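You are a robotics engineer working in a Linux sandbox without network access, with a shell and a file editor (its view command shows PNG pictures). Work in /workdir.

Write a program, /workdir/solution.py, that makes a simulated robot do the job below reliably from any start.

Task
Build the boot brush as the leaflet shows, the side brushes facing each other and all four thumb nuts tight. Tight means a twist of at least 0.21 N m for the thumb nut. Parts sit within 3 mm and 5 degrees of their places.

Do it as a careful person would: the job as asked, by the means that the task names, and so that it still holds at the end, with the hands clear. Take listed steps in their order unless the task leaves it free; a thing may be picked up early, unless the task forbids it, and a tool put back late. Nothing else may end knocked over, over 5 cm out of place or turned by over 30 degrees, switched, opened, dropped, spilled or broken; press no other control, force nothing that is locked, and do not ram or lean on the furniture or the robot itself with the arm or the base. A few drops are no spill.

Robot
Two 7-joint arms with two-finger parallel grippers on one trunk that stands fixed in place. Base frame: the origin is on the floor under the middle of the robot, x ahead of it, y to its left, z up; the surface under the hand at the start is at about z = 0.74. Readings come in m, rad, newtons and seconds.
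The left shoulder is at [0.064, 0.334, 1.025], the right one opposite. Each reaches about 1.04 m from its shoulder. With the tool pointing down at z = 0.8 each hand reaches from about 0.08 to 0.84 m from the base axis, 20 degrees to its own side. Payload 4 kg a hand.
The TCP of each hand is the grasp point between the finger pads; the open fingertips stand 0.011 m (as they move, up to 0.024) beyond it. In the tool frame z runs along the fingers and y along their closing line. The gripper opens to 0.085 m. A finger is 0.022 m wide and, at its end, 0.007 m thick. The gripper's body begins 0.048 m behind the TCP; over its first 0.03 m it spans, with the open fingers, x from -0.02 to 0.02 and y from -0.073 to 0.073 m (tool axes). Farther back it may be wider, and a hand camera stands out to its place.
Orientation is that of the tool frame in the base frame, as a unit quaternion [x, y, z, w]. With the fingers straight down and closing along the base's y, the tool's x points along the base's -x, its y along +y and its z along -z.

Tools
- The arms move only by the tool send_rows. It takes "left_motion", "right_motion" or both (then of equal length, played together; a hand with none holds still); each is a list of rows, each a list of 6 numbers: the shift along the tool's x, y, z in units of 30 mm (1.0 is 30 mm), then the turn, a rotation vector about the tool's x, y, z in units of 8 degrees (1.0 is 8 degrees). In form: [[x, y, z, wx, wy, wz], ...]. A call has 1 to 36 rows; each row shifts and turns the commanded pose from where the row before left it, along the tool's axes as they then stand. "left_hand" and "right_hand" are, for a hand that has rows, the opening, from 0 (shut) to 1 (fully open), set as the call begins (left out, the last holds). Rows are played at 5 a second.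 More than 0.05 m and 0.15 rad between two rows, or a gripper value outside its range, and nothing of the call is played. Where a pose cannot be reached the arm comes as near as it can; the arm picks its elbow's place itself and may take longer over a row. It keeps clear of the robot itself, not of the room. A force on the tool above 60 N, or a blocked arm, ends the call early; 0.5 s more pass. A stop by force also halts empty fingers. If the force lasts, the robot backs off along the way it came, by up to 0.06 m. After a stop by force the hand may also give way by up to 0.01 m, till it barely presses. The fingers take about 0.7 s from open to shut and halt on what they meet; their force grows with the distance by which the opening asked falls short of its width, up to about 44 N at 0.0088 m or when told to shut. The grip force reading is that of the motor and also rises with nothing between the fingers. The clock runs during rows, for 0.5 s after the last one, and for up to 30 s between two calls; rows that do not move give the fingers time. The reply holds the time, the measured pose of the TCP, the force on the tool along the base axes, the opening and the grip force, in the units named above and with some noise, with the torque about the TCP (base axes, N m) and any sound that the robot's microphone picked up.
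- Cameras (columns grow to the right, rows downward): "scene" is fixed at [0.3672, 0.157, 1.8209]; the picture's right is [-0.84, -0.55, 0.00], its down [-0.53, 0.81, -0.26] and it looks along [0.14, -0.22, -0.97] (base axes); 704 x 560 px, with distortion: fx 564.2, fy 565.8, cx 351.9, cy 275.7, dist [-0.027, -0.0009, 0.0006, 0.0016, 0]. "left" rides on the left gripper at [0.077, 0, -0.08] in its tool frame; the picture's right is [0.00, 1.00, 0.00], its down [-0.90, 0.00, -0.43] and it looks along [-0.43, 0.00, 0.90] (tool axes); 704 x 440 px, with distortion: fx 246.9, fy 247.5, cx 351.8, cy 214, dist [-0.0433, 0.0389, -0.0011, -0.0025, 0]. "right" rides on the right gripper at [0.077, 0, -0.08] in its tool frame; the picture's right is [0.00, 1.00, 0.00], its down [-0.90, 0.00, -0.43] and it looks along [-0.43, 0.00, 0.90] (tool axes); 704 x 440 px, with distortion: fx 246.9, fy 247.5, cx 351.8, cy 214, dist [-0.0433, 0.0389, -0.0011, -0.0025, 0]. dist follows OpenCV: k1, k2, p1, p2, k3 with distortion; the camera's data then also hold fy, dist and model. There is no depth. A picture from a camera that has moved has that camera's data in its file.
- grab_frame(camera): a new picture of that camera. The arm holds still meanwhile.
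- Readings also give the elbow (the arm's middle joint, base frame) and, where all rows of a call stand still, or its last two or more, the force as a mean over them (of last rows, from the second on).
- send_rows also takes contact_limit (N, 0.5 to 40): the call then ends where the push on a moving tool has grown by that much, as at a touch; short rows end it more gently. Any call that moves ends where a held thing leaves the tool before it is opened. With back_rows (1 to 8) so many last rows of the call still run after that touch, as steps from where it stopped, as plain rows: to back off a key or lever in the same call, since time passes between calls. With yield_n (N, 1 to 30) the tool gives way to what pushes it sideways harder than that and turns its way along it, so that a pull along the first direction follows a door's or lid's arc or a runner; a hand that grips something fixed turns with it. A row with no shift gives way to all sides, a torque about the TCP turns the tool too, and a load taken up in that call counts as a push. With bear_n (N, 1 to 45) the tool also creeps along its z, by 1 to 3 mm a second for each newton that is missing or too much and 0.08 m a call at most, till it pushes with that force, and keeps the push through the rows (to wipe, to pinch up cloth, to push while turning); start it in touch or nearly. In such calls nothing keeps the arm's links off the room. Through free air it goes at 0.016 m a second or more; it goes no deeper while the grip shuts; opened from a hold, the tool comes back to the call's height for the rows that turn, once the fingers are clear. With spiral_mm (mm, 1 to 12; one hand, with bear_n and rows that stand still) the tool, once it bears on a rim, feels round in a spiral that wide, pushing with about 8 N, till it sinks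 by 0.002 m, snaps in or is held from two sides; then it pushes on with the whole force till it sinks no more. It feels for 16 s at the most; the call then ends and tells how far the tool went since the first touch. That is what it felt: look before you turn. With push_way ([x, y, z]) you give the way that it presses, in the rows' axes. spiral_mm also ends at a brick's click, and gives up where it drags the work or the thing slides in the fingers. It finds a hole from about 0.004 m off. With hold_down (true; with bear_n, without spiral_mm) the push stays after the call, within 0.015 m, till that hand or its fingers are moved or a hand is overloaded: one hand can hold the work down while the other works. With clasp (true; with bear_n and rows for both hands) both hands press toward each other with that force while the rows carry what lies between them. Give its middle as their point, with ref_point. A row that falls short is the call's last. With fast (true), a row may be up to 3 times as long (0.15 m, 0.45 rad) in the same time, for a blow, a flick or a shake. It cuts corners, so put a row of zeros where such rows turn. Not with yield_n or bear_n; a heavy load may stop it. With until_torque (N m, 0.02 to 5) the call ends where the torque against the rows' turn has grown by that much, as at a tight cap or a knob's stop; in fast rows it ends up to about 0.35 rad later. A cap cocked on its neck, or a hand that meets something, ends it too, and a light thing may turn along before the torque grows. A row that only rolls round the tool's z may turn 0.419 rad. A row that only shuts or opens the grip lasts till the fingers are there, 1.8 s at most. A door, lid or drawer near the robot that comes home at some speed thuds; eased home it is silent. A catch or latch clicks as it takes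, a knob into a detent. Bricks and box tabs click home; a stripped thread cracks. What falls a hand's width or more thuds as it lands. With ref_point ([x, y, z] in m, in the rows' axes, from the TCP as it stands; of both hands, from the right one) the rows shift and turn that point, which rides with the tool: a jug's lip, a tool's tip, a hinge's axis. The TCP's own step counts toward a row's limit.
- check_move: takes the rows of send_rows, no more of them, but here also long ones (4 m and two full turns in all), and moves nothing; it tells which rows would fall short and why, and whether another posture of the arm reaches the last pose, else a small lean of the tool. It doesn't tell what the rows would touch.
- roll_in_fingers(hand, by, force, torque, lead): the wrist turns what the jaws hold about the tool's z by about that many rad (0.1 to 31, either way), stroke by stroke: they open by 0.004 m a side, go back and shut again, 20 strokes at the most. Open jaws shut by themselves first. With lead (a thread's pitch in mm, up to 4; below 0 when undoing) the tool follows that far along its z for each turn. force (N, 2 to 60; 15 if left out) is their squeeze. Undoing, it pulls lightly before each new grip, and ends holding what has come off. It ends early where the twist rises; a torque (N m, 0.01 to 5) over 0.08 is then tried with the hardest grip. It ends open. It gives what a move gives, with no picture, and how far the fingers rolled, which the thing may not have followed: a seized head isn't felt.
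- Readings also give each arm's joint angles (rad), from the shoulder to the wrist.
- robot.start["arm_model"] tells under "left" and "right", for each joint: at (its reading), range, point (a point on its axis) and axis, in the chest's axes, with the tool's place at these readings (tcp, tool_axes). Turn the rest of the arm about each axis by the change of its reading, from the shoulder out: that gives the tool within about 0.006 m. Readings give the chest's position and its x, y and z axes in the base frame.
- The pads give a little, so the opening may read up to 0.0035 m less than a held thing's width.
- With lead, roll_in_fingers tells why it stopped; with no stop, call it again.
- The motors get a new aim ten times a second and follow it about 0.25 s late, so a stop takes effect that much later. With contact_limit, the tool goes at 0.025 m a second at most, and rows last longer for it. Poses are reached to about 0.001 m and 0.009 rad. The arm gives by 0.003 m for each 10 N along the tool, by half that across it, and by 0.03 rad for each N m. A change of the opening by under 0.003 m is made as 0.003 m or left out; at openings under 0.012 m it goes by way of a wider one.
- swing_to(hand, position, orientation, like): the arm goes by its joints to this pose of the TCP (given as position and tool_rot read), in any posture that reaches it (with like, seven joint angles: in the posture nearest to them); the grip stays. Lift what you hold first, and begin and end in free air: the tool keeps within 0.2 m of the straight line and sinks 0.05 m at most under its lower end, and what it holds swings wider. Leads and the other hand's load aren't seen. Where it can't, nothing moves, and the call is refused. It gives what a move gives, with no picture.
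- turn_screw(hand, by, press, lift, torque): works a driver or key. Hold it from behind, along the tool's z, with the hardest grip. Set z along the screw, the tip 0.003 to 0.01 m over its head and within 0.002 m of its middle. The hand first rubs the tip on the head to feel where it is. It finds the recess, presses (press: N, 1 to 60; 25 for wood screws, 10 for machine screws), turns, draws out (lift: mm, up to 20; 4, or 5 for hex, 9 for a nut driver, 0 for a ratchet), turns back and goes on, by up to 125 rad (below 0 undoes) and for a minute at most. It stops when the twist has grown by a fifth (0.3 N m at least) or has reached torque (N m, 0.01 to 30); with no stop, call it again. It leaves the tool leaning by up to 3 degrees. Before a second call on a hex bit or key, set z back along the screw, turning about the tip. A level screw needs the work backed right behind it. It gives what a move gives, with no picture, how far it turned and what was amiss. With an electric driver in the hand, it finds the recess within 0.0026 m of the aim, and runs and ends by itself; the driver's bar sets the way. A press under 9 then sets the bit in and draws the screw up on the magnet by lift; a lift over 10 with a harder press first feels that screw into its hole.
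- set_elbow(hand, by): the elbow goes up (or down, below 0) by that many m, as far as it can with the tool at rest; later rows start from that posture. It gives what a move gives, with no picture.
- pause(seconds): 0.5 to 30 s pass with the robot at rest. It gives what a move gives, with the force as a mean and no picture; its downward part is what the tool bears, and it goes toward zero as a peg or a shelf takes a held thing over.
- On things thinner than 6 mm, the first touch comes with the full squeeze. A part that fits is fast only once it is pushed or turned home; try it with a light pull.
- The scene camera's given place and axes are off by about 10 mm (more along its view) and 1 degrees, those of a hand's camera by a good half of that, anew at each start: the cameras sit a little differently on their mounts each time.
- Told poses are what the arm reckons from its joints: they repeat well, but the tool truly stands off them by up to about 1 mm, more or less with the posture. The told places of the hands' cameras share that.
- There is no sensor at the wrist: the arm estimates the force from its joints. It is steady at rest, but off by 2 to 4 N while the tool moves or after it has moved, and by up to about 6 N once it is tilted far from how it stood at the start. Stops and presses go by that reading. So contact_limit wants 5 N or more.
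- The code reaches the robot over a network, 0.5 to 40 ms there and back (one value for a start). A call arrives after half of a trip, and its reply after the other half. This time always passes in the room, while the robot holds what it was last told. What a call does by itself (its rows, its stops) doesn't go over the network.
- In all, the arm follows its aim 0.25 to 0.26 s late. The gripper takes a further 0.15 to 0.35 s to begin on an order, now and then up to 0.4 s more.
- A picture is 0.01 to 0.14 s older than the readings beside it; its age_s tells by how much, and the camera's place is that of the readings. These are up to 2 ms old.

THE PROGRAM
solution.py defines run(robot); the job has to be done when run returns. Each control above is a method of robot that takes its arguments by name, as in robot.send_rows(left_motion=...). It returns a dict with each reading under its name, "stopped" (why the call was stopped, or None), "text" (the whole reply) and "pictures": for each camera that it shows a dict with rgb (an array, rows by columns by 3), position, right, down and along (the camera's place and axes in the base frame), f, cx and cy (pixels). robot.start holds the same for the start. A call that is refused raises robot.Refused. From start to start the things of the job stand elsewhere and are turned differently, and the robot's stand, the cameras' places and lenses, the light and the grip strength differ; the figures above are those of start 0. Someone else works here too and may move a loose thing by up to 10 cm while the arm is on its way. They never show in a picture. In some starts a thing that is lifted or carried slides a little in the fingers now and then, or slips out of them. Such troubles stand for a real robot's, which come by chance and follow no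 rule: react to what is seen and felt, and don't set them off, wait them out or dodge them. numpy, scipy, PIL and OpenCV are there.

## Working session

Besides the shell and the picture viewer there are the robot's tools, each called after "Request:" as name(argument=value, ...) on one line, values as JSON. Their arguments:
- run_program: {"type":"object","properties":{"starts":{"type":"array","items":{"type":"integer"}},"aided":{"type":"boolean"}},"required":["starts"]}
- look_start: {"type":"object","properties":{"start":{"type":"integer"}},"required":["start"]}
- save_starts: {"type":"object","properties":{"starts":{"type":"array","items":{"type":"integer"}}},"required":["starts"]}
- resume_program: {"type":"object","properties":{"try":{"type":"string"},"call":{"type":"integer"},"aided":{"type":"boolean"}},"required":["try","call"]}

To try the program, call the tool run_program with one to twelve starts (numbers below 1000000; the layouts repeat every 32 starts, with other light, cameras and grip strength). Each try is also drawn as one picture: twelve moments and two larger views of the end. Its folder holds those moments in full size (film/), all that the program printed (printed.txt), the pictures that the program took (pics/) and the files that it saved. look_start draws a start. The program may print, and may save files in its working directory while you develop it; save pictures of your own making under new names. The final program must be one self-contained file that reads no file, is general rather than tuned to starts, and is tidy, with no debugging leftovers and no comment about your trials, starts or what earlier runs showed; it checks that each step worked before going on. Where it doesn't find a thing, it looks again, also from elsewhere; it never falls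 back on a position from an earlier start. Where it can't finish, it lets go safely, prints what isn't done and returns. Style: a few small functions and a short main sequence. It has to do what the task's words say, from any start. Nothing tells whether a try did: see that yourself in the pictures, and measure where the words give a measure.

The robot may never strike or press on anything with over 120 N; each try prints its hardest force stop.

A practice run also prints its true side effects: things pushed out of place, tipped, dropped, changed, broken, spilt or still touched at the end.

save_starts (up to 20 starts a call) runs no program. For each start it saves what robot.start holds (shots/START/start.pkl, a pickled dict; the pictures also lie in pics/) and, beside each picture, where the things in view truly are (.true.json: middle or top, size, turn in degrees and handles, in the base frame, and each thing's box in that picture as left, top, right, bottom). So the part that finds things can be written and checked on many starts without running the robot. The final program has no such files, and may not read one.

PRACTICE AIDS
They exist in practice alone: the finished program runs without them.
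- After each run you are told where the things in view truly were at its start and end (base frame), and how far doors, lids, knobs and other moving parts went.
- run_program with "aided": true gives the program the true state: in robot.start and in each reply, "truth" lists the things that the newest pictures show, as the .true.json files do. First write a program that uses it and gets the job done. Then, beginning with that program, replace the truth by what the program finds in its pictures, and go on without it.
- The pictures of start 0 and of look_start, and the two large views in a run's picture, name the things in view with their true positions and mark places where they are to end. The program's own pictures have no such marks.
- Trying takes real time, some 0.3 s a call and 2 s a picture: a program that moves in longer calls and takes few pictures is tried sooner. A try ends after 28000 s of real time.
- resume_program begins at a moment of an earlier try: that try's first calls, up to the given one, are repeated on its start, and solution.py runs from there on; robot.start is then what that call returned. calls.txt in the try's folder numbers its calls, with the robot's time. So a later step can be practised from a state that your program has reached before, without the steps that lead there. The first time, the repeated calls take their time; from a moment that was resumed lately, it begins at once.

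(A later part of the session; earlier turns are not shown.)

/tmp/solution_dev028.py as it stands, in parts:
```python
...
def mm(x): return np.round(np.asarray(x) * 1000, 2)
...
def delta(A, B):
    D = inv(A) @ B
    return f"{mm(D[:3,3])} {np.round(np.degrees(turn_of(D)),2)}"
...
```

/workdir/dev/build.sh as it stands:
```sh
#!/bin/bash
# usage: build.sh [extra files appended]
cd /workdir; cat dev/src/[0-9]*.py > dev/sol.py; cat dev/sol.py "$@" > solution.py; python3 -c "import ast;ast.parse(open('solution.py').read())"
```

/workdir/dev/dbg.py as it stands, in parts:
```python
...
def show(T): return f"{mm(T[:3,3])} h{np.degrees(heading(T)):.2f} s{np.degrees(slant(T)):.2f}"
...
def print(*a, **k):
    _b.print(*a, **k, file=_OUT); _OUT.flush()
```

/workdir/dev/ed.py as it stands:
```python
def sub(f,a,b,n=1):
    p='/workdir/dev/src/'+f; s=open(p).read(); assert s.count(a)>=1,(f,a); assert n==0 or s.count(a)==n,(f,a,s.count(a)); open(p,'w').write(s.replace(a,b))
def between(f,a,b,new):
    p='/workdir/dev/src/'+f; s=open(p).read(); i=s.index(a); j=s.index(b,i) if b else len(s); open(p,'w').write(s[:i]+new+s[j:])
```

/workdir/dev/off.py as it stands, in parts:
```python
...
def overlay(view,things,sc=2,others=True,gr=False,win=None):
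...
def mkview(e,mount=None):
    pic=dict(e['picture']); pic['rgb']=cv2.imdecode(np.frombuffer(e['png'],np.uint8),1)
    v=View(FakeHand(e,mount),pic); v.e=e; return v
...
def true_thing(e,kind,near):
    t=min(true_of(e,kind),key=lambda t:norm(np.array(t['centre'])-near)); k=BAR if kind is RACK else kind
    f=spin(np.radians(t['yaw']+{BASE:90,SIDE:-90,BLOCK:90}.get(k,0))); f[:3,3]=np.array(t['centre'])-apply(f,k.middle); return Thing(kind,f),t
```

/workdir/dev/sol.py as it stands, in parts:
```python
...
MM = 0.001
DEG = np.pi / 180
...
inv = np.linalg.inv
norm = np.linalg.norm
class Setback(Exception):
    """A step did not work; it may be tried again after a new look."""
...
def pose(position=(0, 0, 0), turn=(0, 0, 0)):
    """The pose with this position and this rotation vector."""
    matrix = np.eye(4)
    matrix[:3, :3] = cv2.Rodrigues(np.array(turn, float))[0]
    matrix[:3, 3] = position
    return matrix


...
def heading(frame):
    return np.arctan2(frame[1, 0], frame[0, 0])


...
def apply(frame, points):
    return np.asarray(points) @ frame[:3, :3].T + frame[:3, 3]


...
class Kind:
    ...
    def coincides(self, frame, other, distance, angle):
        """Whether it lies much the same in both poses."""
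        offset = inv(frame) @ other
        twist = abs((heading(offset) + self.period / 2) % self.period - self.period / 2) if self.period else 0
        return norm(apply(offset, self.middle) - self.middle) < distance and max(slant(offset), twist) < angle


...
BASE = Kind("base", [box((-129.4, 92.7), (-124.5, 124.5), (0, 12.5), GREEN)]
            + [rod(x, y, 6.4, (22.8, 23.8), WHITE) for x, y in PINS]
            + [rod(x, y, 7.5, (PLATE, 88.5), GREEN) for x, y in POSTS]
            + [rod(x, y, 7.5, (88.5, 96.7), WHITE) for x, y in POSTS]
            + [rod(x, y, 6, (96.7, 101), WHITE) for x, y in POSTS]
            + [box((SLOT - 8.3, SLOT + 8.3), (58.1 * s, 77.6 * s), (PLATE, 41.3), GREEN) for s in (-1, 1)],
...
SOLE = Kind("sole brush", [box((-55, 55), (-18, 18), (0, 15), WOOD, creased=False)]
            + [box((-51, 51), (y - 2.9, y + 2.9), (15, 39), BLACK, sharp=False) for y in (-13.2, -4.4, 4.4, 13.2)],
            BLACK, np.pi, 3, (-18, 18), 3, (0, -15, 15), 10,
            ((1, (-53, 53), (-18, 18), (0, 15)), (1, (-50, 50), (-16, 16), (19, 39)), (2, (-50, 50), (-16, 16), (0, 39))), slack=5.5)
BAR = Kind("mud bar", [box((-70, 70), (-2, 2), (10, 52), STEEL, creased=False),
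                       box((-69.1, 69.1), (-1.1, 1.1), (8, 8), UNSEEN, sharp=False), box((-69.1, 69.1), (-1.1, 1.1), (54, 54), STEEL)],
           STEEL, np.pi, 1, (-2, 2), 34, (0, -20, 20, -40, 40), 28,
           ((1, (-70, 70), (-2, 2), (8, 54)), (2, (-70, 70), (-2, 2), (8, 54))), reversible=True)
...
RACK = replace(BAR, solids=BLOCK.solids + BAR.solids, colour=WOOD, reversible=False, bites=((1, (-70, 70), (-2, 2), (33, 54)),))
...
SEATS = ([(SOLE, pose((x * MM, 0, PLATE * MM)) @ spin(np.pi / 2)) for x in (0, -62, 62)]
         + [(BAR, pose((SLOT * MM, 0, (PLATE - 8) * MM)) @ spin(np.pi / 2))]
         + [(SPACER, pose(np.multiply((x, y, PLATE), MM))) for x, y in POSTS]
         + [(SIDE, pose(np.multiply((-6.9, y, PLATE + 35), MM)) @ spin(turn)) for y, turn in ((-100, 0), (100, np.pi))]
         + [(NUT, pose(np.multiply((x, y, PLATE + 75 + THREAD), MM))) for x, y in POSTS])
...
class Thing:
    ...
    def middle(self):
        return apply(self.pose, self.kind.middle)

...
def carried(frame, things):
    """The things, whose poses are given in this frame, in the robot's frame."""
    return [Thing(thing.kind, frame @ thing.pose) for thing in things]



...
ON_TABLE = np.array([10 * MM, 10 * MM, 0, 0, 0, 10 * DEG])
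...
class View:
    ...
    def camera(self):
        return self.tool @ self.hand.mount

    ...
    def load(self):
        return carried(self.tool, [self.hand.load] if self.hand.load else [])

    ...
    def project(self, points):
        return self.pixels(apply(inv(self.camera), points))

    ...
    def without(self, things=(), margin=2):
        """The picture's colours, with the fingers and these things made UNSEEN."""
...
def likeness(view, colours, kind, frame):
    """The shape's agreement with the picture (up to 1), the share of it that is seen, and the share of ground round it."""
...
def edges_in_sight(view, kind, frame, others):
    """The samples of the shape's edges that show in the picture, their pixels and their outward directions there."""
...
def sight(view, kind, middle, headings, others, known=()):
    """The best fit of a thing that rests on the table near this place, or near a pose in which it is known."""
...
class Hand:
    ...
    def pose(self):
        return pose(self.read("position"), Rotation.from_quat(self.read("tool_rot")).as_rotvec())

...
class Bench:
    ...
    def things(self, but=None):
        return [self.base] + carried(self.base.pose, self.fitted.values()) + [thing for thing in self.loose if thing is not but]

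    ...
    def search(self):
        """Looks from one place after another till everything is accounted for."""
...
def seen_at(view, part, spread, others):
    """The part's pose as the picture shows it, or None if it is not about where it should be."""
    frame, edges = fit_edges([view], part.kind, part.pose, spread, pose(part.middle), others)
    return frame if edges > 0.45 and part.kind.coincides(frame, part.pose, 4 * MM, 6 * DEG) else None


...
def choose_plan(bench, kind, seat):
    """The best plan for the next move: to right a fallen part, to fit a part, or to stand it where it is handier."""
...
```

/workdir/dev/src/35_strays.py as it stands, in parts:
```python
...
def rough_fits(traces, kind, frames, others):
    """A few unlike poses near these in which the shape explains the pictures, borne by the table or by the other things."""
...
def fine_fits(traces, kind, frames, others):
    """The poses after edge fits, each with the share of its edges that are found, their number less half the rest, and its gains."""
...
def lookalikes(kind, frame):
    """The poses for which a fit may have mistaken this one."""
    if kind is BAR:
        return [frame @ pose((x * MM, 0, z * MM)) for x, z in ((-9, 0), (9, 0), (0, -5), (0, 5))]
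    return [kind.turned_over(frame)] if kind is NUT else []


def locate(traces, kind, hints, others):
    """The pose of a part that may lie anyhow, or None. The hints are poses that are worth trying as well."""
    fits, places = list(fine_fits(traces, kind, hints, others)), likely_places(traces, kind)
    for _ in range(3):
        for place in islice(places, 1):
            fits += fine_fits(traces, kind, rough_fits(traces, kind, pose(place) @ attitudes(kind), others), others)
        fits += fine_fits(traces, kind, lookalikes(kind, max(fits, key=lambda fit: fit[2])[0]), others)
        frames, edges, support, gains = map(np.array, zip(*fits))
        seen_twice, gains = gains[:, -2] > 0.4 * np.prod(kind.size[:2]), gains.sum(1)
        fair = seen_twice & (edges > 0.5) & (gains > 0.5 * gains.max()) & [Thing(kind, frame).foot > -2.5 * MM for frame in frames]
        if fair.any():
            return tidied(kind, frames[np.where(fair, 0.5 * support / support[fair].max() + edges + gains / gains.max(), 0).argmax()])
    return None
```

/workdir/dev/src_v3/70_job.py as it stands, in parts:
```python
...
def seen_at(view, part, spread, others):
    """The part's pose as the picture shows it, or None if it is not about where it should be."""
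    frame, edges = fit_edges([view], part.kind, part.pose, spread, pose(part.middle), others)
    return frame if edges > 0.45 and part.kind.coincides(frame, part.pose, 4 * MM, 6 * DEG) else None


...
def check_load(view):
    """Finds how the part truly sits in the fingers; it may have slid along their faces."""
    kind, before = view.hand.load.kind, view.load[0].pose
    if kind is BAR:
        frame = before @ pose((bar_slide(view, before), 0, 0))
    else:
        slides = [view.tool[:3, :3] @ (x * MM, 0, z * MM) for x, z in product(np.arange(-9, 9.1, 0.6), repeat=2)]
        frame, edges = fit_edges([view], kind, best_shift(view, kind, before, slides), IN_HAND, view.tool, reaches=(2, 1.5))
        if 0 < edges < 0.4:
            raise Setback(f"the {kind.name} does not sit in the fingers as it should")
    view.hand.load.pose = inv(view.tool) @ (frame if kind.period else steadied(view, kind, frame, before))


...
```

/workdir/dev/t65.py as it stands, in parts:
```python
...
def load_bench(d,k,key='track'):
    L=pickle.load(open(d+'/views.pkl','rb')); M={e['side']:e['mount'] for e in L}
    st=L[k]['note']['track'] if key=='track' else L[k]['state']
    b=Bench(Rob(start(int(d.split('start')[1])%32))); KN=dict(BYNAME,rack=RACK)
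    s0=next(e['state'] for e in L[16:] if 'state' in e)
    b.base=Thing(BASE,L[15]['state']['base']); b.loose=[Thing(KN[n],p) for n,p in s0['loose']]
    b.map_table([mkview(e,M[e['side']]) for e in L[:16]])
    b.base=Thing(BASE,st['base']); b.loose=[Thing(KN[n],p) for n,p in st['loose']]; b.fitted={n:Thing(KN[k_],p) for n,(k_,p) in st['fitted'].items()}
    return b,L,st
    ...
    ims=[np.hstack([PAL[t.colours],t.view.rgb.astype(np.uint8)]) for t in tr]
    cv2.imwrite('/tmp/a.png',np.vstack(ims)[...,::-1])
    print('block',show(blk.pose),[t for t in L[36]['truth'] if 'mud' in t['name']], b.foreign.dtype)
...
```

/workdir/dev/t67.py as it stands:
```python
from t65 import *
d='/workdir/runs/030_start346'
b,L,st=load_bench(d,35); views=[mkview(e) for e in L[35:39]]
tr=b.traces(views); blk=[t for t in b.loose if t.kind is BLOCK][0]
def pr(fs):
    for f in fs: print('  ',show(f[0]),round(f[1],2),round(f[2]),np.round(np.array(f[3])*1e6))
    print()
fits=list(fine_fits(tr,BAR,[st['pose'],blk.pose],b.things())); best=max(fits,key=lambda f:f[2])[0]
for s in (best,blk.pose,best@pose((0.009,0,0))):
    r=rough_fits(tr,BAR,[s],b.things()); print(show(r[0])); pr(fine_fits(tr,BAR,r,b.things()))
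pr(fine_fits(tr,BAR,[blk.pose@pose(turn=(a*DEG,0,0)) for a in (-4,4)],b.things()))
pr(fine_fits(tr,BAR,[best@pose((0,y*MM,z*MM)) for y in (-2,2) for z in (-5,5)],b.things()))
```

```bash
cd /workdir/dev; python3 - <<'E'
from ed import *
sub('35_strays.py','''        return [frame @ pose((x * MM, 0, z * MM)) for x, z in ((-9, 0), (9, 0), (0, -5), (0, 5))]''',
'''        return [frame @ pose((x * MM, 0, z * MM), (roll * DEG, 0, 0))
                for x, z, roll in ((-9, 0, 0), (9, 0, 0), (0, 5, -2), (0, 5, 2), (0, -5, -2), (0, -5, 2))]''')
sub('35_strays.py','''        fits += fine_fits(traces, kind, lookalikes(kind, max(fits, key=lambda fit: fit[2])[0]), others)
''','''        best = max(fits, key=lambda fit: fit[2])[0]
        fits += fine_fits(traces, kind, rough_fits(traces, kind, [best], others) + lookalikes(kind, best), others)
''')
E
bash build.sh dev/dbg.py dev/trace.py
cat >> t67.py <<'E'
print('=====')
pr(fine_fits(tr,BAR,lookalikes(BAR,best),b.things()))
for hints in ([st['pose'],blk.pose],[st['pose']]):
    t0=time.time(); fr=locate(tr,BAR,hints,b.things()); print(show(fr),time.time()-t0)
th=Thing(BAR,fr); b.loose.append(th); p=choose_plan(b,BAR,SEATS[3][1]); print(p.hand.side,show(p.grip),show(p.pick),p.cost,p.goal)
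print(seen_at(views[0],th,ON_TABLE/5,b.things(but=th)))
E
python3 t67.py | sed -n '/=====/,$p'
```

```text
=====
   [710.99 214.13 734.45] h62.96 s3.84 0.58 200 [310. 361. 472. 495.]
   [710.64 220.09 732.  ] h63.05 s0.00 0.58 198 [  6. 298. 501. 672.]
   [713.61 222.11 734.39] h63.01 s2.46 0.76 346 [355. 433. 559. 593.]
   [712.17 223.04 732.  ] h63.06 s0.00 0.7 294 [ -1. 208. 531. 547.]
   [717.34 226.13 734.37] h62.93 s4.07 0.63 235 [309. 384. 507. 515.]
   [712.17 223.04 732.  ] h63.06 s0.00 0.7 294 [ -1. 208. 537. 547.]
   [713.7  222.22 734.38] h63.01 s2.50 0.76 342 [323. 439. 550. 611.]
   [712.17 223.04 732.  ] h63.06 s0.00 0.7 296 [ -1. 208. 517. 547.]
   [714.07 221.95 739.31] h63.00 s4.44 0.96 501 [502. 533. 540. 625.]
   [713.68 222.15 734.54] h63.02 s2.54 0.75 336 [337. 423. 550. 553.]
   [712.17 223.04 732.  ] h63.06 s0.00 0.7 296 [ -1. 208. 531. 547.]
   [713.67 222.16 734.52] h63.02 s2.52 0.75 338 [337. 423. 550. 574.]
   [712.17 223.04 732.  ] h63.06 s0.00 0.7 296 [ -1. 208. 517. 547.]
   [713.66 222.15 734.53] h63.02 s2.52 0.75 336 [334. 423. 550. 553.]
   [712.17 223.04 732.  ] h63.06 s0.00 0.7 294 [ -1. 208. 517. 547.]
   [715.84 221.32 730.67] h63.11 s6.77 0.67 267 [ 91. 202. 346. 642.]
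   [712.17 223.04 732.  ] h63.06 s0.00 0.7 294 [ -1. 208. 517. 547.]
   [713.67 222.21 734.25] h63.02 s2.45 0.76 347 [302. 435. 556. 598.]
   [712.17 223.04 732.  ] h63.06 s0.00 0.7 296 [ -1. 208. 547. 551.]
   [713.61 222.18 734.24] h63.01 s2.40 0.76 345 [302. 435. 534. 557.]
   [712.17 223.04 732.  ] h63.06 s0.00 0.7 294 [ -1. 208. 517. 547.]
   [713.62 222.17 734.25] h63.01 s2.43 0.76 346 [319. 435. 534. 553.]
   [712.17 223.04 732.  ] h63.06 s0.00 0.7 294 [ -1. 208. 517. 547.]

[714.07 221.96 739.27] h62.99 s4.42 7.198195934295654
[714.07 221.94 739.3 ] h63.00 s4.44 6.73010778427124
left [-0.    0.   56.23] h180.00 s180.00 [710.3  224.11 795.36] h-117.00 s175.56 1.3674930855863554 None
[[ 0.4538 -0.8886 -0.067   0.7141]
 [ 0.8911  0.4522  0.0386  0.2219]
 [-0.004  -0.0773  0.997   0.7393]
 [ 0.      0.      0.      1.    ]]
```

```bash
cd /workdir; grep -n "seen_at\|check_load" runs/030_*/log.txt runs/028_*/log.txt | awk '{for(i=1;i<=NF;i++) if($i=="edges" && $(i+1)<0.6) print}' | grep -v "mud bar slid" | cut -c1-210 | head -50
```

```text
runs/030_start338/log.txt:46:  seen_at [v16 cpu0.0] True sole brush edges 0.57 [0.22 0.28 0.  ] [0.   0.   0.16] true-est [ 1.55 -1.87 -0.5 ] yaw -3.0 tilt 0
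runs/030_start338/log.txt:129:  seen_at [v32 cpu0.0] True mud bar edges 0.59 [-0.06  0.    0.  ] [0.   0.   0.01] true-est [ 0.18 -0.05  0.  ] yaw -118.0 tilt 0
runs/030_start339/log.txt:73:  seen_at [v21 cpu0.0] True sole brush edges 0.55 [ 0.02 -0.29  0.  ] [ 0.    0.   -0.09] true-est [-0.51 -0.92 -0.5 ] yaw 111.0 tilt 0
runs/030_start339/log.txt:392:  check_load [v78 cpu0.4] thumb nut slid(tool axes) [-0.3  -0.02 -0.21] [0.01 0.03 0.  ] edges 0.56 true-est [0.78 0.15 0.34] yaw -39.0 tilt 0
runs/030_start340/log.txt:111:  seen_at [v28 cpu0.0] False sole brush edges 0.0 [0. 0. 0.] [ 0.  0. -0.] true-est [ 0.75 -3.16 -0.5 ] yaw 94.0 tilt 0
runs/030_start340/log.txt:136:  seen_at [v35 cpu0.0] False sole brush edges 0.0 [0. 0. 0.] [ 0.  0. -0.] true-est [ 1.07 -1.79 -0.5 ] yaw 94.0 tilt 0
runs/030_start340/log.txt:190:  seen_at [v49 cpu0.0] False sole brush edges 0.0 [0. 0. 0.] [ 0.  0. -0.] true-est [ 0.32 -2.36 -0.5 ] yaw 94.0 tilt 0
runs/030_start340/log.txt:211:  seen_at [v55 cpu0.0] True sole brush edges 0.59 [-0.04 -0.08  0.  ] [ 0.    0.   -0.31] true-est [ 0.33 -1.45 -0.5 ] yaw 94.0 tilt 0
runs/030_start340/log.txt:215:  seen_at [v56 cpu0.0] False sole brush edges 0.0 [-0. -0.  0.] [ 0.  0. -0.] true-est [ 0.33 -1.45 -0.5 ] yaw 94.0 tilt 0
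runs/030_start340/log.txt:236:  seen_at [v62 cpu0.0] True sole brush edges 0.56 [ 0.37 -0.01  0.  ] [ 0.   -0.    0.09] true-est [-0.28 -3.26 -0.5 ] yaw 94.0 tilt 0
runs/030_start347/log.txt:94:  seen_at [v25 cpu0.0] True sole brush edges 0.54 [-0.03 -0.29 -0.13] [0.65 0.2  1.07] true-est [ 0.79 -0.1   0.11] yaw -91.0 tilt 0
runs/030_start347/log.txt:105:  seen_at [v27 cpu0.0] False sole brush edges 0.0 [0. 0. 0.] [0. 0. 0.] true-est [ 0.21 -1.04 -0.5 ] yaw -138.0 tilt 0
runs/030_start347/log.txt:131:  seen_at [v34 cpu0.0] False sole brush edges 0.0 [0. 0. 0.] [-0. -0.  0.] true-est [ 0.29 -1.06 -0.5 ] yaw -138.0 tilt 0
runs/030_start347/log.txt:156:  seen_at [v41 cpu0.0] False sole brush edges 0.0 [0. 0. 0.] [ 0. -0.  0.] true-est [-0.01 -1.34 -0.5 ] yaw -138.0 tilt 0
runs/030_start347/log.txt:181:  seen_at [v48 cpu0.0] False sole brush edges 0.0 [0. 0. 0.] [-0.  0. -0.] true-est [-0.15 -0.74 -0.5 ] yaw -138.0 tilt 0
runs/030_start347/log.txt:207:  seen_at [v55 cpu0.0] False sole brush edges 0.0 [0. 0. 0.] [0. 0. 0.] true-est [ 0.36 -1.2  -0.5 ] yaw -138.0 tilt 0
runs/030_start347/log.txt:228:  seen_at [v61 cpu0.0] True sole brush edges 0.57 [0.   0.01 0.  ] [0. 0. 0.] true-est [ 0.47 -0.72 -0.5 ] yaw -138.0 tilt 0
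runs/030_start347/log.txt:232:  seen_at [v62 cpu0.0] False sole brush edges 0.0 [ 0. -0.  0.] [ 0. -0.  0.] true-est [ 0.47 -0.72 -0.5 ] yaw -138.0 tilt 0
runs/030_start347/log.txt:258:  seen_at [v69 cpu0.0] False sole brush edges 0.0 [0. 0. 0.] [-0.  0.  0.] true-est [ 0.28 -0.   -0.5 ] yaw -138.0 tilt 0
runs/030_start347/log.txt:279:  seen_at [v75 cpu0.0] True sole brush edges 0.59 [-0.1   0.21  0.  ] [ 0.   -0.    0.54] true-est [ 1.27 -1.01 -0.5 ] yaw -138.0 tilt 0
runs/030_start347/log.txt:283:  seen_at [v76 cpu0.0] False sole brush edges 0.0 [-0.  0.  0.] [ 0. -0. -0.] true-est [ 1.27 -1.01 -0.5 ] yaw -138.0 tilt 0
runs/030_start347/log.txt:309:  seen_at [v83 cpu0.0] False sole brush edges 0.0 [ 0. -0.  0.] [0. 0. 0.] true-est [-0.22 -1.16 -0.5 ] yaw -138.0 tilt 0
runs/030_start347/log.txt:334:  seen_at [v90 cpu0.0] False sole brush edges 0.0 [0. 0. 0.] [0. 0. 0.] true-est [ 0.62 -0.68 -0.5 ] yaw -138.0 tilt 0
runs/030_start347/log.txt:359:  seen_at [v97 cpu0.0] False sole brush edges 0.0 [0. 0. 0.] [-0.  0.  0.] true-est [-0.36 -1.4  -0.5 ] yaw -138.0 tilt 0
runs/030_start347/log.txt:384:  seen_at [v104 cpu0.0] False sole brush edges 0.0 [0. 0. 0.] [-0.  0.  0.] true-est [ 0.38 -1.04 -0.5 ] yaw -138.0 tilt 0
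runs/030_start347/log.txt:410:  seen_at [v111 cpu0.0] False sole brush edges 0.0 [ 0. -0.  0.] [ 0.  0. -0.] true-est [ 0.81 -0.22 -0.5 ] yaw -138.0 tilt 0
runs/030_start347/log.txt:435:  seen_at [v118 cpu0.0] False sole brush edges 0.0 [0. 0. 0.] [ 0.  0. -0.] true-est [ 0.4  -0.83 -0.5 ] yaw -138.0 tilt 0
runs/030_start348/log.txt:76:  seen_at [v22 cpu0.0] True sole brush edges 0.59 [-0.05  0.13  0.  ] [0.   0.   0.23] true-est [ 1.48 -0.88 -0.5 ] yaw -94.0 tilt 0
runs/030_start349/log.txt:381:  check_load [v78 cpu0.4] thumb nut slid(tool axes) [-0.2   0.17 -0.13] [ 0.01  0.06 -0.01] edges 0.59 true-est [ 0.    0.09 -0.28] yaw -46.0 tilt 0
runs/030_start350/log.txt:314:  seen_at [v64 cpu0.0] True side brush edges 0.56 [0. 0. 0.] [ 0.  0. -0.] true-est [28.89 -6.39  0.  ] yaw 81.0 tilt 6
runs/028_start297/log.txt:77:  seen_at [v22 cpu0.0] True sole brush edges 0.57 [-0.24  0.27  0.  ] [0.   0.   0.03] true-est [ 2.27 -1.09 -0.5 ] yaw -48.0 tilt 0
runs/028_start302/log.txt:312:  check_load [v64 cpu0.5] side brush slid(tool axes) [0.27 0.11 3.47] [0.01 0.01 0.05] edges 0.48 true-est [-0.38  0.33  2.67] yaw -83.0 tilt 6
runs/028_start303/log.txt:344:  check_load [v69 cpu0.4] thumb nut slid(tool axes) [-0.33  0.13 -0.25] [ 0.04  0.01 -0.01] edges 0.58 true-est [ 0.87  0.73 -0.  ] yaw -170.0 tilt 1
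runs/028_start304/log.txt:410:  check_load [v82 cpu0.4] thumb nut slid(tool axes) [-0.54  0.13 -0.37] [-0.01  0.03 -0.01] edges 0.59 true-est [0.41 0.3  0.08] yaw 4.0 tilt 0
runs/028_start305/log.txt:197:  seen_at [v42 cpu0.0] True mud bar edges 0.58 [0.53 0.27 0.  ] [ 0.    0.   -0.09] true-est [-2.41  1.97  0.  ] yaw -30.0 tilt 0
```

```bash
cd /workdir/dev; cat > t68.py <<'E'
from t65 import *
ims=[]
for s,ks in ((347,(26,27,61,62)),(340,(28,55,56)),(338,(16,))):
    d=f'/workdir/runs/030_start{s}'; L=pickle.load(open(d+'/views.pkl','rb'))
    for k in ks:
        e=L[k]; v=mkview(e); sh=e['shows']; th=Thing(SOLE,sh['pose']); KN=dict(BYNAME,rack=RACK)
        others=[Thing(KN[n],p) for n,p in sh['loose'] if not np.allclose(p,sh['pose'])]
        print(s,k,len(edges_in_sight(v,SOLE,th.pose,others)[0]),np.round(likeness(v,v.without(others),SOLE,th.pose),2),mm(apply(inv(th.pose),v.camera[:3,3])))
        sg=sight(v,SOLE,th.middle,[heading(th.pose)],others,[th.pose]); print('   ',sg.sure,round(sg.edges,2),round(sg.colour,2),delta(th.pose,sg.pose))
        ims.append(overlay(v,[th],2,win=(v.project(th.middle[None])[0],(200,200))))
cv2.imwrite('/tmp/a.png',np.vstack([np.hstack(ims[i:i+4]) for i in range(0,len(ims),4)])[...,::-1])
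E
python3 t68.py
```

```text
347 26 58 [0.67 1.04 1.  ] [  7.5    0.95 260.48]
    True 0.74 0.67 [-0.03  0.01  0.  ] [ 0.    0.   -0.05]
347 27 6 [0.67 1.01 1.  ] [  6.98  -1.72 195.52]
    False 0.0 0.69 [ 1.12 -1.    0.  ] [0. 0. 0.]
347 61 58 [0.66 1.03 1.  ] [  8.14  -2.6  258.44]
    True 0.55 0.66 [-0.    0.02  0.  ] [-0.   -0.   -0.03]
347 62 6 [0.68 1.01 1.  ] [  7.7   -1.88 195.52]
    False 0.0 0.69 [ 0.05 -1.06  0.  ] [-0.  0. -0.]
340 28 6 [0.67 0.98 0.96] [-17.66  -0.6  188.27]
    False 0.0 0.71 [-1.5   0.07  0.  ] [0. 0. 2.]
340 55 66 [0.52 1.06 1.  ] [-16.58  -0.24 395.17]
    True 0.61 0.51 [-0.   -0.02  0.  ] [ 0.    0.   -0.29]
340 56 6 [0.69 0.99 1.  ] [-17.58  -0.38 189.61]
    False 0.0 0.71 [-0.78 -0.72  0.  ] [ 0. -0.  2.]
338 16 53 [0.67 1.02 0.87] [ 72.24  -5.16 224.54]
    True 0.58 0.65 [0.22 0.29 0.  ] [0.   0.   0.16]
```

View /tmp/a.png

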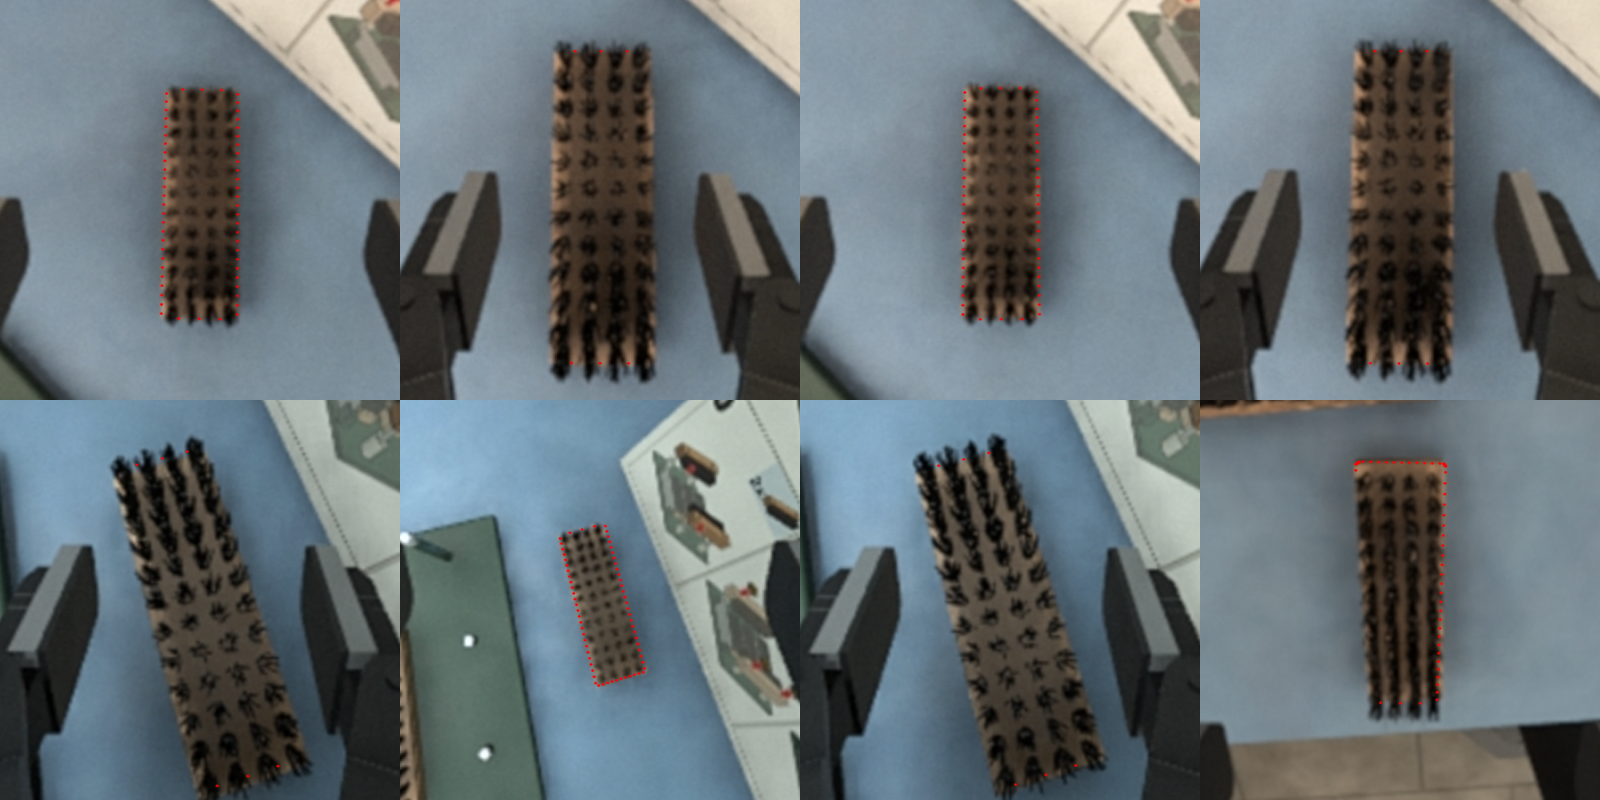

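```bash
cd /workdir/dev; python3 - <<'E'
from ed import *
sub('70_job.py','''    return frame if edges > 0.45 and part.kind.coincides(frame, part.pose, 4 * MM, 6 * DEG) else None
''','''    if edges > 0.45:
        return frame if part.kind.coincides(frame, part.pose, 4 * MM, 6 * DEG) else None
    colour = likeness(view, view.without(others), part.kind, part.pose)[0]
    return part.pose if part.kind is SOLE and colour > 0.55 else None       # from straight above, its bristles hide its edges
''')
sub('70_job.py','''        if 0 < edges < 0.4:
            raise Setback(f"the {kind.name} does not sit in the fingers as it should")
''','''        if edges == 0:      # none of them is in sight
            return
        if edges < 0.4:
            raise Setback(f"the {kind.name} does not sit in the fingers as it should")
''')
E
cd ..; grep -n "" runs/030_start340/log.txt | sed -n '100,135p;225,260p' | cut -c1-220; grep -n "side brush" runs/030_start340/log.txt | cut -c1-220 | head -30
```

```text
100:  seen_at [v26 cpu0.0] True sole brush edges 0.85 [2.18 0.   0.41] [-0.6  -0.69  0.53] true-est [ 0.4  -1.04 -0.29] yaw 91.0 tilt 0
101:== 1 sole brush (fitted)
102:== 2 sole brush
103:  choose_plan [v26 cpu0.7] right sole brush at [720.22  30.73 740.  ] h92.45 s0.00 lean 45/45 off [-11.86  -0.    27.59] w36+8 goal None cost 2.77
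104:    #81 t179 l 19  p[ 479.1  529.8 1049.9] w44.4 F[ 0.2 -1.1 -0.9]     
105:    #82 t183 r 20 {'right_hand': 1.0} p[ 718.4   19.4 1020.5] w85.2 F[-1.   0.   0.6]     
106:  observe [v27 cpu0.2] 12
107:  seen_at [v27 cpu0.0] True sole brush edges 0.7 [ 0.13 -0.06  0.  ] [0.   0.   0.07] true-est [ 0.75 -3.16 -0.5 ] yaw 94.0 tilt 0
108:    #84 t186 r 5 {'right_hand': 0.612} p[ 718.3   19.2 1020.6] w51.9 F[-1.1  0.   0.6]     
109:    #85 t188 r 7 {'right_hand': 0.612} p[719.1  20.6 817.1] w52.5 F[-0.8  2.6  1.3]     
110:  observe [v28 cpu0.2] 12
111:  seen_at [v28 cpu0.0] False sole brush edges 0.0 [0. 0. 0.] [ 0.  0. -0.] true-est [ 0.75 -3.16 -0.5 ] yaw 94.0 tilt 0
112:  approach SETBACK the sole brush is not where it should be
113:  fit_part SETBACK the sole brush is not where it should be
114:Setback: the sole brush is not where it should be.
115:== recover
116:    #87 t191 r 7  p[ 719.    22.6 1026.5] w52.5 F[-0.6  0.9  0.9]     
117:    #88 t196 r 22 {'right_hand': 1.0} p[515.6 -12.2 939.9] w85.2 F[1.4 0.3 0.7]     
118:  place_base [v29 cpu0.6] True edges 0.83 [-0.93  0.2   0.  ] [ 0.    0.   -0.05]
119:  track_down sole brush [721.25  33.16 740.  ] h92.65 s0.00 at [721.25  33.16 759.5 ]
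120:    #90 t203 r 27  p[ 480.7 -529.7 1050.4] w85.2 F[-0.3  0.8  0.3]     
121:    #91 t209 l 26 {'left_hand': 1.0} p[668.   37.9 915.1] w85.2 F[-0.3  0.4 -1.3]     
122:    #93 t213 l 15 {'left_hand': 1.0} p[673.   28.7 965.9] w85.2 F[-1.5  0.6 -0.9]     
123:    #95 t217 l 15 {'left_hand': 1.0} p[ 652.2   78.  1053.1] w85.2 F[-0.6 -0.1 -0.4]     
124:    #97 t221 l 15 {'left_hand': 1.0} p[692.8  75.1 965.1] w85.2 F[-1.2  0.1  0.6]     
125:  locate [v33 cpu4.1] sole brush [721.97  30.6  740.  ] h94.73 s0.00 foot 0.0 upright True true-est [ 0.03 -0.6  -0.5 ] yaw 94.0 tilt 0
126:  track_down [v33 cpu5.3] True fitted 2->2
127:== 2 sole brush
128:  choose_plan [v33 cpu0.3] right sole brush at [721.97  30.6  740.  ] h94.73 s0.00 lean 45/45 off [-11.86  -0.    27.59] w36+8 goal None cost 3.27
129:    #99 t230 l 18  p[ 479.3  530.5 1049.9] w85.2 F[-0.4 -0.3 -1.1]     
130:    #100 t235 r 21 {'right_hand': 1.0} p[ 719.    19.3 1027.5] w85.2 F[-1.1  1.4  0.9]     
131:  observe [v34 cpu0.2] 12
132:  seen_at [v34 cpu0.0] True sole brush edges 0.61 [ 0.06 -0.    0.  ] [ 0.    0.   -0.04] true-est [ 1.07 -1.79 -0.5 ] yaw 94.0 tilt 0
133:    #102 t237 r 5 {'right_hand': 0.612} p[ 718.8   19.2 1027.5] w51.9 F[-1.1  1.4  1. ]     
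134:    #103 t239 r 7 {'right_hand': 0.612} p[718.3  19.3 816.7] w52.5 F[-0.2  1.9  1.5]     
135:  observe [v35 cpu0.1] 12
225:    #167 t420 l 26 {'left_hand': 1.0} p[668.1  36.7 916.6] w85.2 F[-0.4  1.7 -1.7]     
226:    #169 t423 l 15 {'left_hand': 1.0} p[670.6  27.2 965.8] w85.2 F[-0.3  1.3 -0.8]     
227:    #171 t427 l 15 {'left_hand': 1.0} p[ 652.8   76.4 1053.2] w85.2 F[-0.6  0.4 -1.6]     
228:    #173 t431 l 15 {'left_hand': 1.0} p[691.4  74.1 965.5] w85.2 F[-0.1  1.1 -1. ]     
229:  locate [v61 cpu3.3] sole brush [720.95  30.33 740.  ] h94.11 s0.00 foot 0.0 upright True true-est [ 0.05 -0.33 -0.5 ] yaw 94.0 tilt 0
230:  track_down [v61 cpu4.3] True fitted 2->2
231:== 2 sole brush
232:  choose_plan [v61 cpu0.3] right sole brush at [720.95  30.33 740.  ] h94.11 s0.00 lean 45/45 off [-26.86  -0.    27.59] w36+8 goal None cost 2.92
233:    #175 t439 l 18  p[ 477.2  528.5 1049.6] w85.2 F[ 0.1  0.1 -0.5]     
234:    #176 t444 r 20 {'right_hand': 1.0} p[ 721.7    3.  1023.9] w85.2 F[-1.4  0.3  0.2]     
235:  observe [v62 cpu0.1] 12
236:  seen_at [v62 cpu0.0] True sole brush edges 0.56 [ 0.37 -0.01  0.  ] [ 0.   -0.    0.09] true-est [-0.28 -3.26 -0.5 ] yaw 94.0 tilt 0
237:    #178 t446 r 5 {'right_hand': 0.612} p[ 721.6    2.8 1024.1] w51.9 F[-1.4  0.2  0.2]     
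238:    #179 t448 r 7 {'right_hand': 0.612} p[719.    7.  817.3] w51.9 F[-0.6  0.5  1.6]     
239:  observe [v63 cpu0.1] 12
240:  seen_at [v63 cpu0.0] True sole brush edges 0.69 [ 0.01 -0.    0.  ] [ 0.    0.   -0.03] true-est [-0.26  0.15 -0.5 ] yaw 94.0 tilt 0
241:  approach [v63 cpu0.7] right sole brush at [721.26  29.85 740.  ] h93.67 s0.00 lean 45/45 off [-26.86  -0.    27.59] w36+8 goal None cost 2.88 true-est [-0.26  0.15 -0.5 ] yaw 94.0 tilt 0
242:    #181 t449 r 2  p[719.5   3.5 818.6] w51.9 F[-0.4  0.4  0.8]     
243:    #182 t452 r 3 {'contact_limit': 10} p[719.9   3.  767. ] w51.9 F[-0.9  0.   1.2]     
244:    #183 t454 r 5 {'right_hand': 0.0} p[720.    3.  767.5] w36.0 F[-1.7 -0.1  1.2]     
245:  resting_pose [v63 cpu0.1] [560. 300. 740.] h90.00 s0.00 can_stand True
246:    #184 t462 r 36  p[559.1 272.7 797.1] w36.0 F[-1.   1.1 -0.1]     
247:    #185 t463 r 1  p[558.5 272.7 797. ] w36.0 F[-1.1  1.4  0. ]     
248:    #186 t466 r 15 {'contact_limit': 7} p[561.1 272.9 767.8] w36.0 F[-0.5  0.7  1.8] STOP stopped in row 14 (right hand): the force on the tool change    
249:    #188 t469 r 5 {'right_hand': 0.518} p[559.6 272.3 767.6] w44.4 F[-0.3  0.5 -0.1]     
250:    #189 t471 r 7  p[559.5 272.5 817.1] w44.4 F[-1.1  0.7  0.4]     
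251:    #190 t472 r 3  p[559.3 273.2 881.8] w44.4 F[-0.8  0.   0.1]     
252:  observe [v64 cpu0.3] 11 GONE mud bar [697.81 310.89 740.  ] h105.67 s0.00
253:  seen_at [v64 cpu0.0] True sole brush edges 0.7 [0.09 0.05 0.  ] [ 0.    0.   -0.09] true-est [ 2.76 -0.89 -0.5 ] yaw 90.0 tilt 0
254:== 2 sole brush
255:  choose_plan [v64 cpu0.1] left sole brush at [557.24 299.89 740.  ] h91.01 s0.00 lean 0/0 off [-0.    0.   26.78] w36+8 goal [624.87 -12.17 753.7 ] h91.15 s0.00 cost 0.28
256:    #192 t479 r 26  p[ 479.8 -530.2 1052.2] w44.4 F[-0.3  1.9 -0.7]     
257:    #193 t483 l 16 {'left_hand': 1.0} p[557.4 299.6 880.4] w85.2 F[-1.4  0.4 -0.5]     
258:  observe [v65 cpu0.4] 12 NEW mud bar [697.77 310.05 740.  ] h105.73 s0.00
259:  seen_at [v65 cpu0.0] True sole brush edges 0.8 [0.01 0.04 0.  ] [0.   0.   0.06] true-est [ 0.45 -1.49 -0.5 ] yaw 90.0 tilt 0
260:    #195 t486 l 5 {'left_hand': 0.612} p[557.3 299.8 880.6] w52.5 F[-1.4  0.3 -0.4]     
26:      side brush [455.81 213.37 741.41] h165.84 s6.00
27:      side brush [ 554.72 -175.73  740.  ] h-178.18 s0.00
423:== 8 side brush
424:  choose_plan [v94 cpu0.1] right side brush at [455.35 212.24 741.41] h165.56 s6.00 lean 0/6 off [ 0.   14.5  38.64] w55+8 goal [ 558.18 -113.35  788.7 ] h1.07 s0.00 cost 0.14
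427:  seen_at [v95 cpu0.0] True side brush edges 0.96 [0. 0. 0.] [ 0.  0. -0.] true-est [-0.3   0.09  0.22] yaw -104.0 tilt 6
431:  seen_at [v96 cpu0.0] True side brush edges 0.99 [-0. -0. -0.] [ 0.  0. -0.] true-est [-0.31  0.    0.22] yaw -104.0 tilt 6
432:  approach [v96 cpu0.8] right side brush at [455.41 212.99 741.41] h165.62 s6.00 lean 0/6 off [ 0.   14.5  38.64] w55+8 goal [ 558.18 -113.35  788.7 ] h1.07 s0.00 cost 0.15 true-est [-0.31  0.    0.22] yaw -104.0 til
437:  check_load [v97 cpu0.5] side brush slid(tool axes) [-0.34  0.34  0.66] [ 0.03 -0.07  0.12] edges 0.93 true-est [0.34 0.16 1.1 ] yaw 91.0 tilt 0
440:  check_load [v98 cpu0.5] side brush slid(tool axes) [0.01 0.01 0.02] [-0.   -0.03 -0.01] edges 0.95 true-est [ 0.72  0.23 -0.07] yaw 91.0 tilt 0
447:  seen_at [v99 cpu0.0] True side brush edges 0.97 [0.57 0.29 0.09] [-0.46  0.   -0.1 ] true-est [-0.34 -0.05  0.45] yaw 91.0 tilt 1
448:== 8 side brush (fitted)
449:== 9 side brush
450:  choose_plan [v99 cpu0.1] left side brush at [ 555.23 -175.73  740.  ] h-178.05 s0.00 lean 45/45 off [ 9.64 14.5  40.37] w55+8 goal [554.25  86.53 788.7 ] h-178.85 s0.00 cost 3.50
454:  seen_at [v100 cpu0.0] True side brush edges 0.99 [0.09 0.44 0.  ] [ 0.    0.   -0.07] true-est [0.37 0.67 0.  ] yaw -88.0 tilt 0
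458:  seen_at [v101 cpu0.0] True side brush edges 0.97 [-0. -0.  0.] [0. 0. 0.] true-est [0.21 0.57 0.  ] yaw -88.0 tilt 0
459:  approach [v101 cpu1.0] left side brush at [ 555.32 -176.08  740.  ] h-178.14 s0.00 lean 45/45 off [ 9.64 14.5  40.37] w55+8 goal [554.25  86.53 788.7 ] h-178.85 s0.00 cost 3.35 true-est [0.21 0.57 0.  ] yaw -88.0 t
465:  fit_part SETBACK the fingers missed the side brush
466:Setback: the fingers missed the side brush.
472:  track_down side brush [ 555.32 -176.08  740.  ] h-178.14 s0.00 at [ 555.79 -190.57  760.  ]
477:  locate [v106 cpu4.9] side brush [ 554.68 -175.71  740.  ] h-167.83 s0.00 foot 0.0 upright True true-est [ 0.26 -0.12  0.  ] yaw -78.0 tilt 6
479:== 9 side brush
480:  choose_plan [v106 cpu0.0] left side brush at [ 554.68 -175.71  740.  ] h-167.83 s0.00 lean 45/45 off [ 9.64 14.5  40.37] w55+8 goal [554.28  86.64 788.7 ] h-178.85 s0.00 cost 2.67
484:  seen_at [v107 cpu0.0] True side brush edges 0.63 [-1.14  1.93  0.  ] [-0.   -0.   -0.08] true-est [-1.24  1.54  0.  ] yaw -78.0 tilt 6
488:  seen_at [v108 cpu0.0] True side brush edges 0.77 [-0.   -0.01  0.  ] [ 0.    0.   -0.01] true-est [-0.93  1.89  0.  ] yaw -78.0 tilt 6
489:  approach [v108 cpu0.9] left side brush at [ 555.86 -177.72  740.  ] h-167.78 s0.00 lean 15/15 off [23.53 14.5  40.78] w55+8 goal [554.28  86.64 788.7 ] h-178.85 s0.00 cost 1.96 true-est [-0.93  1.89  0.  ] yaw -78.
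494:  check_load SETBACK the side brush does not sit in the fingers as it should
495:  fit_part SETBACK the side brush does not sit in the fingers as it should
496:Setback: the side brush does not sit in the fingers as it should.
506:  seen_at [v110 cpu0.0] True side brush edges 0.97 [-0.  0.  0.] [ 0.  0. -0.] true-est [-0.12 -0.    0.  ] yaw -30.0 tilt 0
510:== 9 side brush
```

```bash
cd /workdir; grep -h "GONE\|MOVED" runs/030_*/log.txt runs/028_*/log.txt runs/024_*/log.txt | cut -c1-200 | head -70; cd dev; bash build.sh dev/dbg.py dev/trace.py; cat > t69.py <<'E'
from t65 import *
import re
KN=dict(BYNAME,rack=RACK)
for d in sorted(glob.glob('/workdir/runs/030*')+glob.glob('/workdir/runs/028*')):
    L=None
    for line in open(d+'/log.txt'):
        if 'GONE' in line:
            L=L or pickle.load(open(d+'/views.pkl','rb')); k=int(re.search(r'\[v(\d+)',line)[1]); e=L[k]; v=mkview(e); st=e['state']
            things=[Thing(KN[n],p) for n,p in st['loose']]; base=[Thing(BASE,st['base'])]+carried(st['base'],[Thing(KN[n],p) for n,p in st['fitted'].values()])
            for g in re.findall(r'GONE [a-z ]+ \[([^\]]+)\]',line):
                p=np.array(g.split(),float)*MM; th=min(things,key=lambda t:norm(t.pose[:3,3]-p)); others=base+[t for t in things if t is not th]
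                tt,t=true_thing(e,th.kind,th.middle)
                print(d[-3:],k,th.kind.name,np.round(likeness(v,v.without(others),th.kind,th.pose),2),'true off',mm(norm((tt.pose-th.pose)[:2,3])))
E
python3 t69.py
```

```text
  observe [v16 cpu0.3] 14 MOVED sole brush [-6.44 -0.53  0.  ] [ 0.   0.  -2.9]
  observe [v64 cpu0.3] 11 GONE mud bar [697.81 310.89 740.  ] h105.67 s0.00
  observe [v17 cpu0.2] 14 MOVED sole brush [-58.28 -13.05   0.  ] [0.   0.   0.65]
  observe [v22 cpu0.2] 13 MOVED sole brush [41.47 36.29  0.  ] [0.   0.   2.96]
  observe [v268 cpu0.2] 11 MOVED side brush [ 0.35  5.03 -0.89] [ 6.   -0.01  0.1 ]
  observe [v42 cpu0.1] 10 GONE spacer [576.34 -97.76 740.  ] h0.02 s0.00 NEW spacer [ 540.72 -137.55  740.  ] h0.00 s0.00
  observe [v27 cpu0.2] 12 GONE sole brush [513.07 323.6  740.  ] h-8.94 s0.00 NEW sole brush [482.19 272.18 740.  ] h172.35 s0.00
  observe [v29 cpu0.1] 12 MOVED sole brush [ 7.7  14.41  0.  ] [0.   0.   1.81]
  observe [v64 cpu0.2] 6 MOVED side brush [45.15 10.63 -0.3 ] [ 6.   -0.04  0.78]
  observe [v65 cpu0.1] 6 MOVED side brush [29.05 -0.33  0.  ] [0.   0.   0.06]
  observe [v26 cpu0.2] 12 MOVED side brush [ 5.35 -4.27  1.41] [-6.   -0.    0.06]
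  observe [v59 cpu0.1] 7 MOVED side brush [-5.93 -0.02 -0.  ] [ 0.    0.01 -0.11]
  observe [v57 cpu0.2] 7 MOVED side brush [33.36 66.13  6.95] [ 0.    0.01 -0.09]
  observe [v26 cpu0.1] 13 MOVED sole brush [62.33  4.73  0.  ] [0.   0.   0.36]
  observe [v16 cpu0.3] 14 MOVED sole brush [-6.23  0.21  0.  ] [ 0.    0.   -0.14]
  observe [v80 cpu0.1] 3 MOVED bar block [1.8  8.06 0.  ] [  0.     0.   -15.37]
  observe [v25 cpu0.1] 13 MOVED sole brush [ 7.08 -0.54  0.  ] [ 0.    0.   -0.83]
  observe [v22 cpu0.2] 14 MOVED side brush [-15.13  -3.57   1.41] [-6.    0.01 -0.25]
  observe [v27 cpu0.2] 13 MOVED side brush [14.8   3.58 -1.04] [ 6.   -0.01  0.24]
  observe [v24 cpu0.2] 13 MOVED side brush [7.14 0.03 0.  ] [-0.   -0.    0.02]
  observe [v35 cpu0.1] 12 MOVED side brush [-6.82 -0.14 -0.01] [-0.    0.02 -0.21]
  observe [v44 cpu0.3] 12 GONE sole brush [619.61 -80.43 740.  ] h28.87 s0.00 NEW sole brush [681.45 -79.58 740.  ] h29.74 s0.00
  observe [v51 cpu0.2] 11 MOVED side brush [7.24 0.58 0.06] [-0.   -0.02  0.17]
  observe [v57 cpu0.2] 11 MOVED side brush [-15.13   0.26   0.03] [ 0.    0.01 -0.12]
  observe [v66 cpu0.1] 9 MOVED side brush [ 9.47 -0.05 -0.01] [ 0.    0.   -0.01]
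  observe [v81 cpu0.1] 6 MOVED side brush [-7.08 -0.33 -0.03] [-0.   -0.01  0.07]
  observe [v16 cpu0.1] 14 MOVED sole brush [ 3.53 -4.46  0.  ] [0.   0.   1.69]
  observe [v35 cpu0.2] 11 MOVED side brush [ 8.76 -0.28  0.  ] [0.   0.   0.06]
  observe [v64 cpu0.1] 6 MOVED side brush [-8.8 -0.3  0. ] [ 0.    0.   -0.06]
  observe [v39 cpu0.2] 11 MOVED side brush [-5.41 -0.49 -0.05] [-0.   -0.03  0.32]
  observe [v26 cpu0.1] 12 MOVED sole brush [ 5.99 -2.6   0.  ] [ 0.    0.   -0.28]
  observe [v50 cpu0.2] 9 MOVED side brush [5.18 0.39 0.04] [-0.    0.   -0.02]
  observe [v67 cpu0.1] 7 MOVED side brush [-5.23  2.73 -1.13] [ 6.   -0.    0.02]
  observe [v32 cpu0.2] 12 MOVED sole brush [-1.15 -5.15  0.  ] [ 0.    0.   -6.23]
  observe [v83 cpu0.1] 3 MOVED bar block [2.27 8.25 0.  ] [  0.     0.   -15.69]
  observe [v30 cpu0.2] 13 MOVED sole brush [-3.94 -3.29  0.  ] [ 0.    0.   -0.56]
340 64 mud bar [0.24 0.79 1.  ] true off 1.21
348 42 spacer [-0.89  1.03  1.  ] true off 52.81
349 27 sole brush [-0.49  1.01  1.  ] true off 61.61
```

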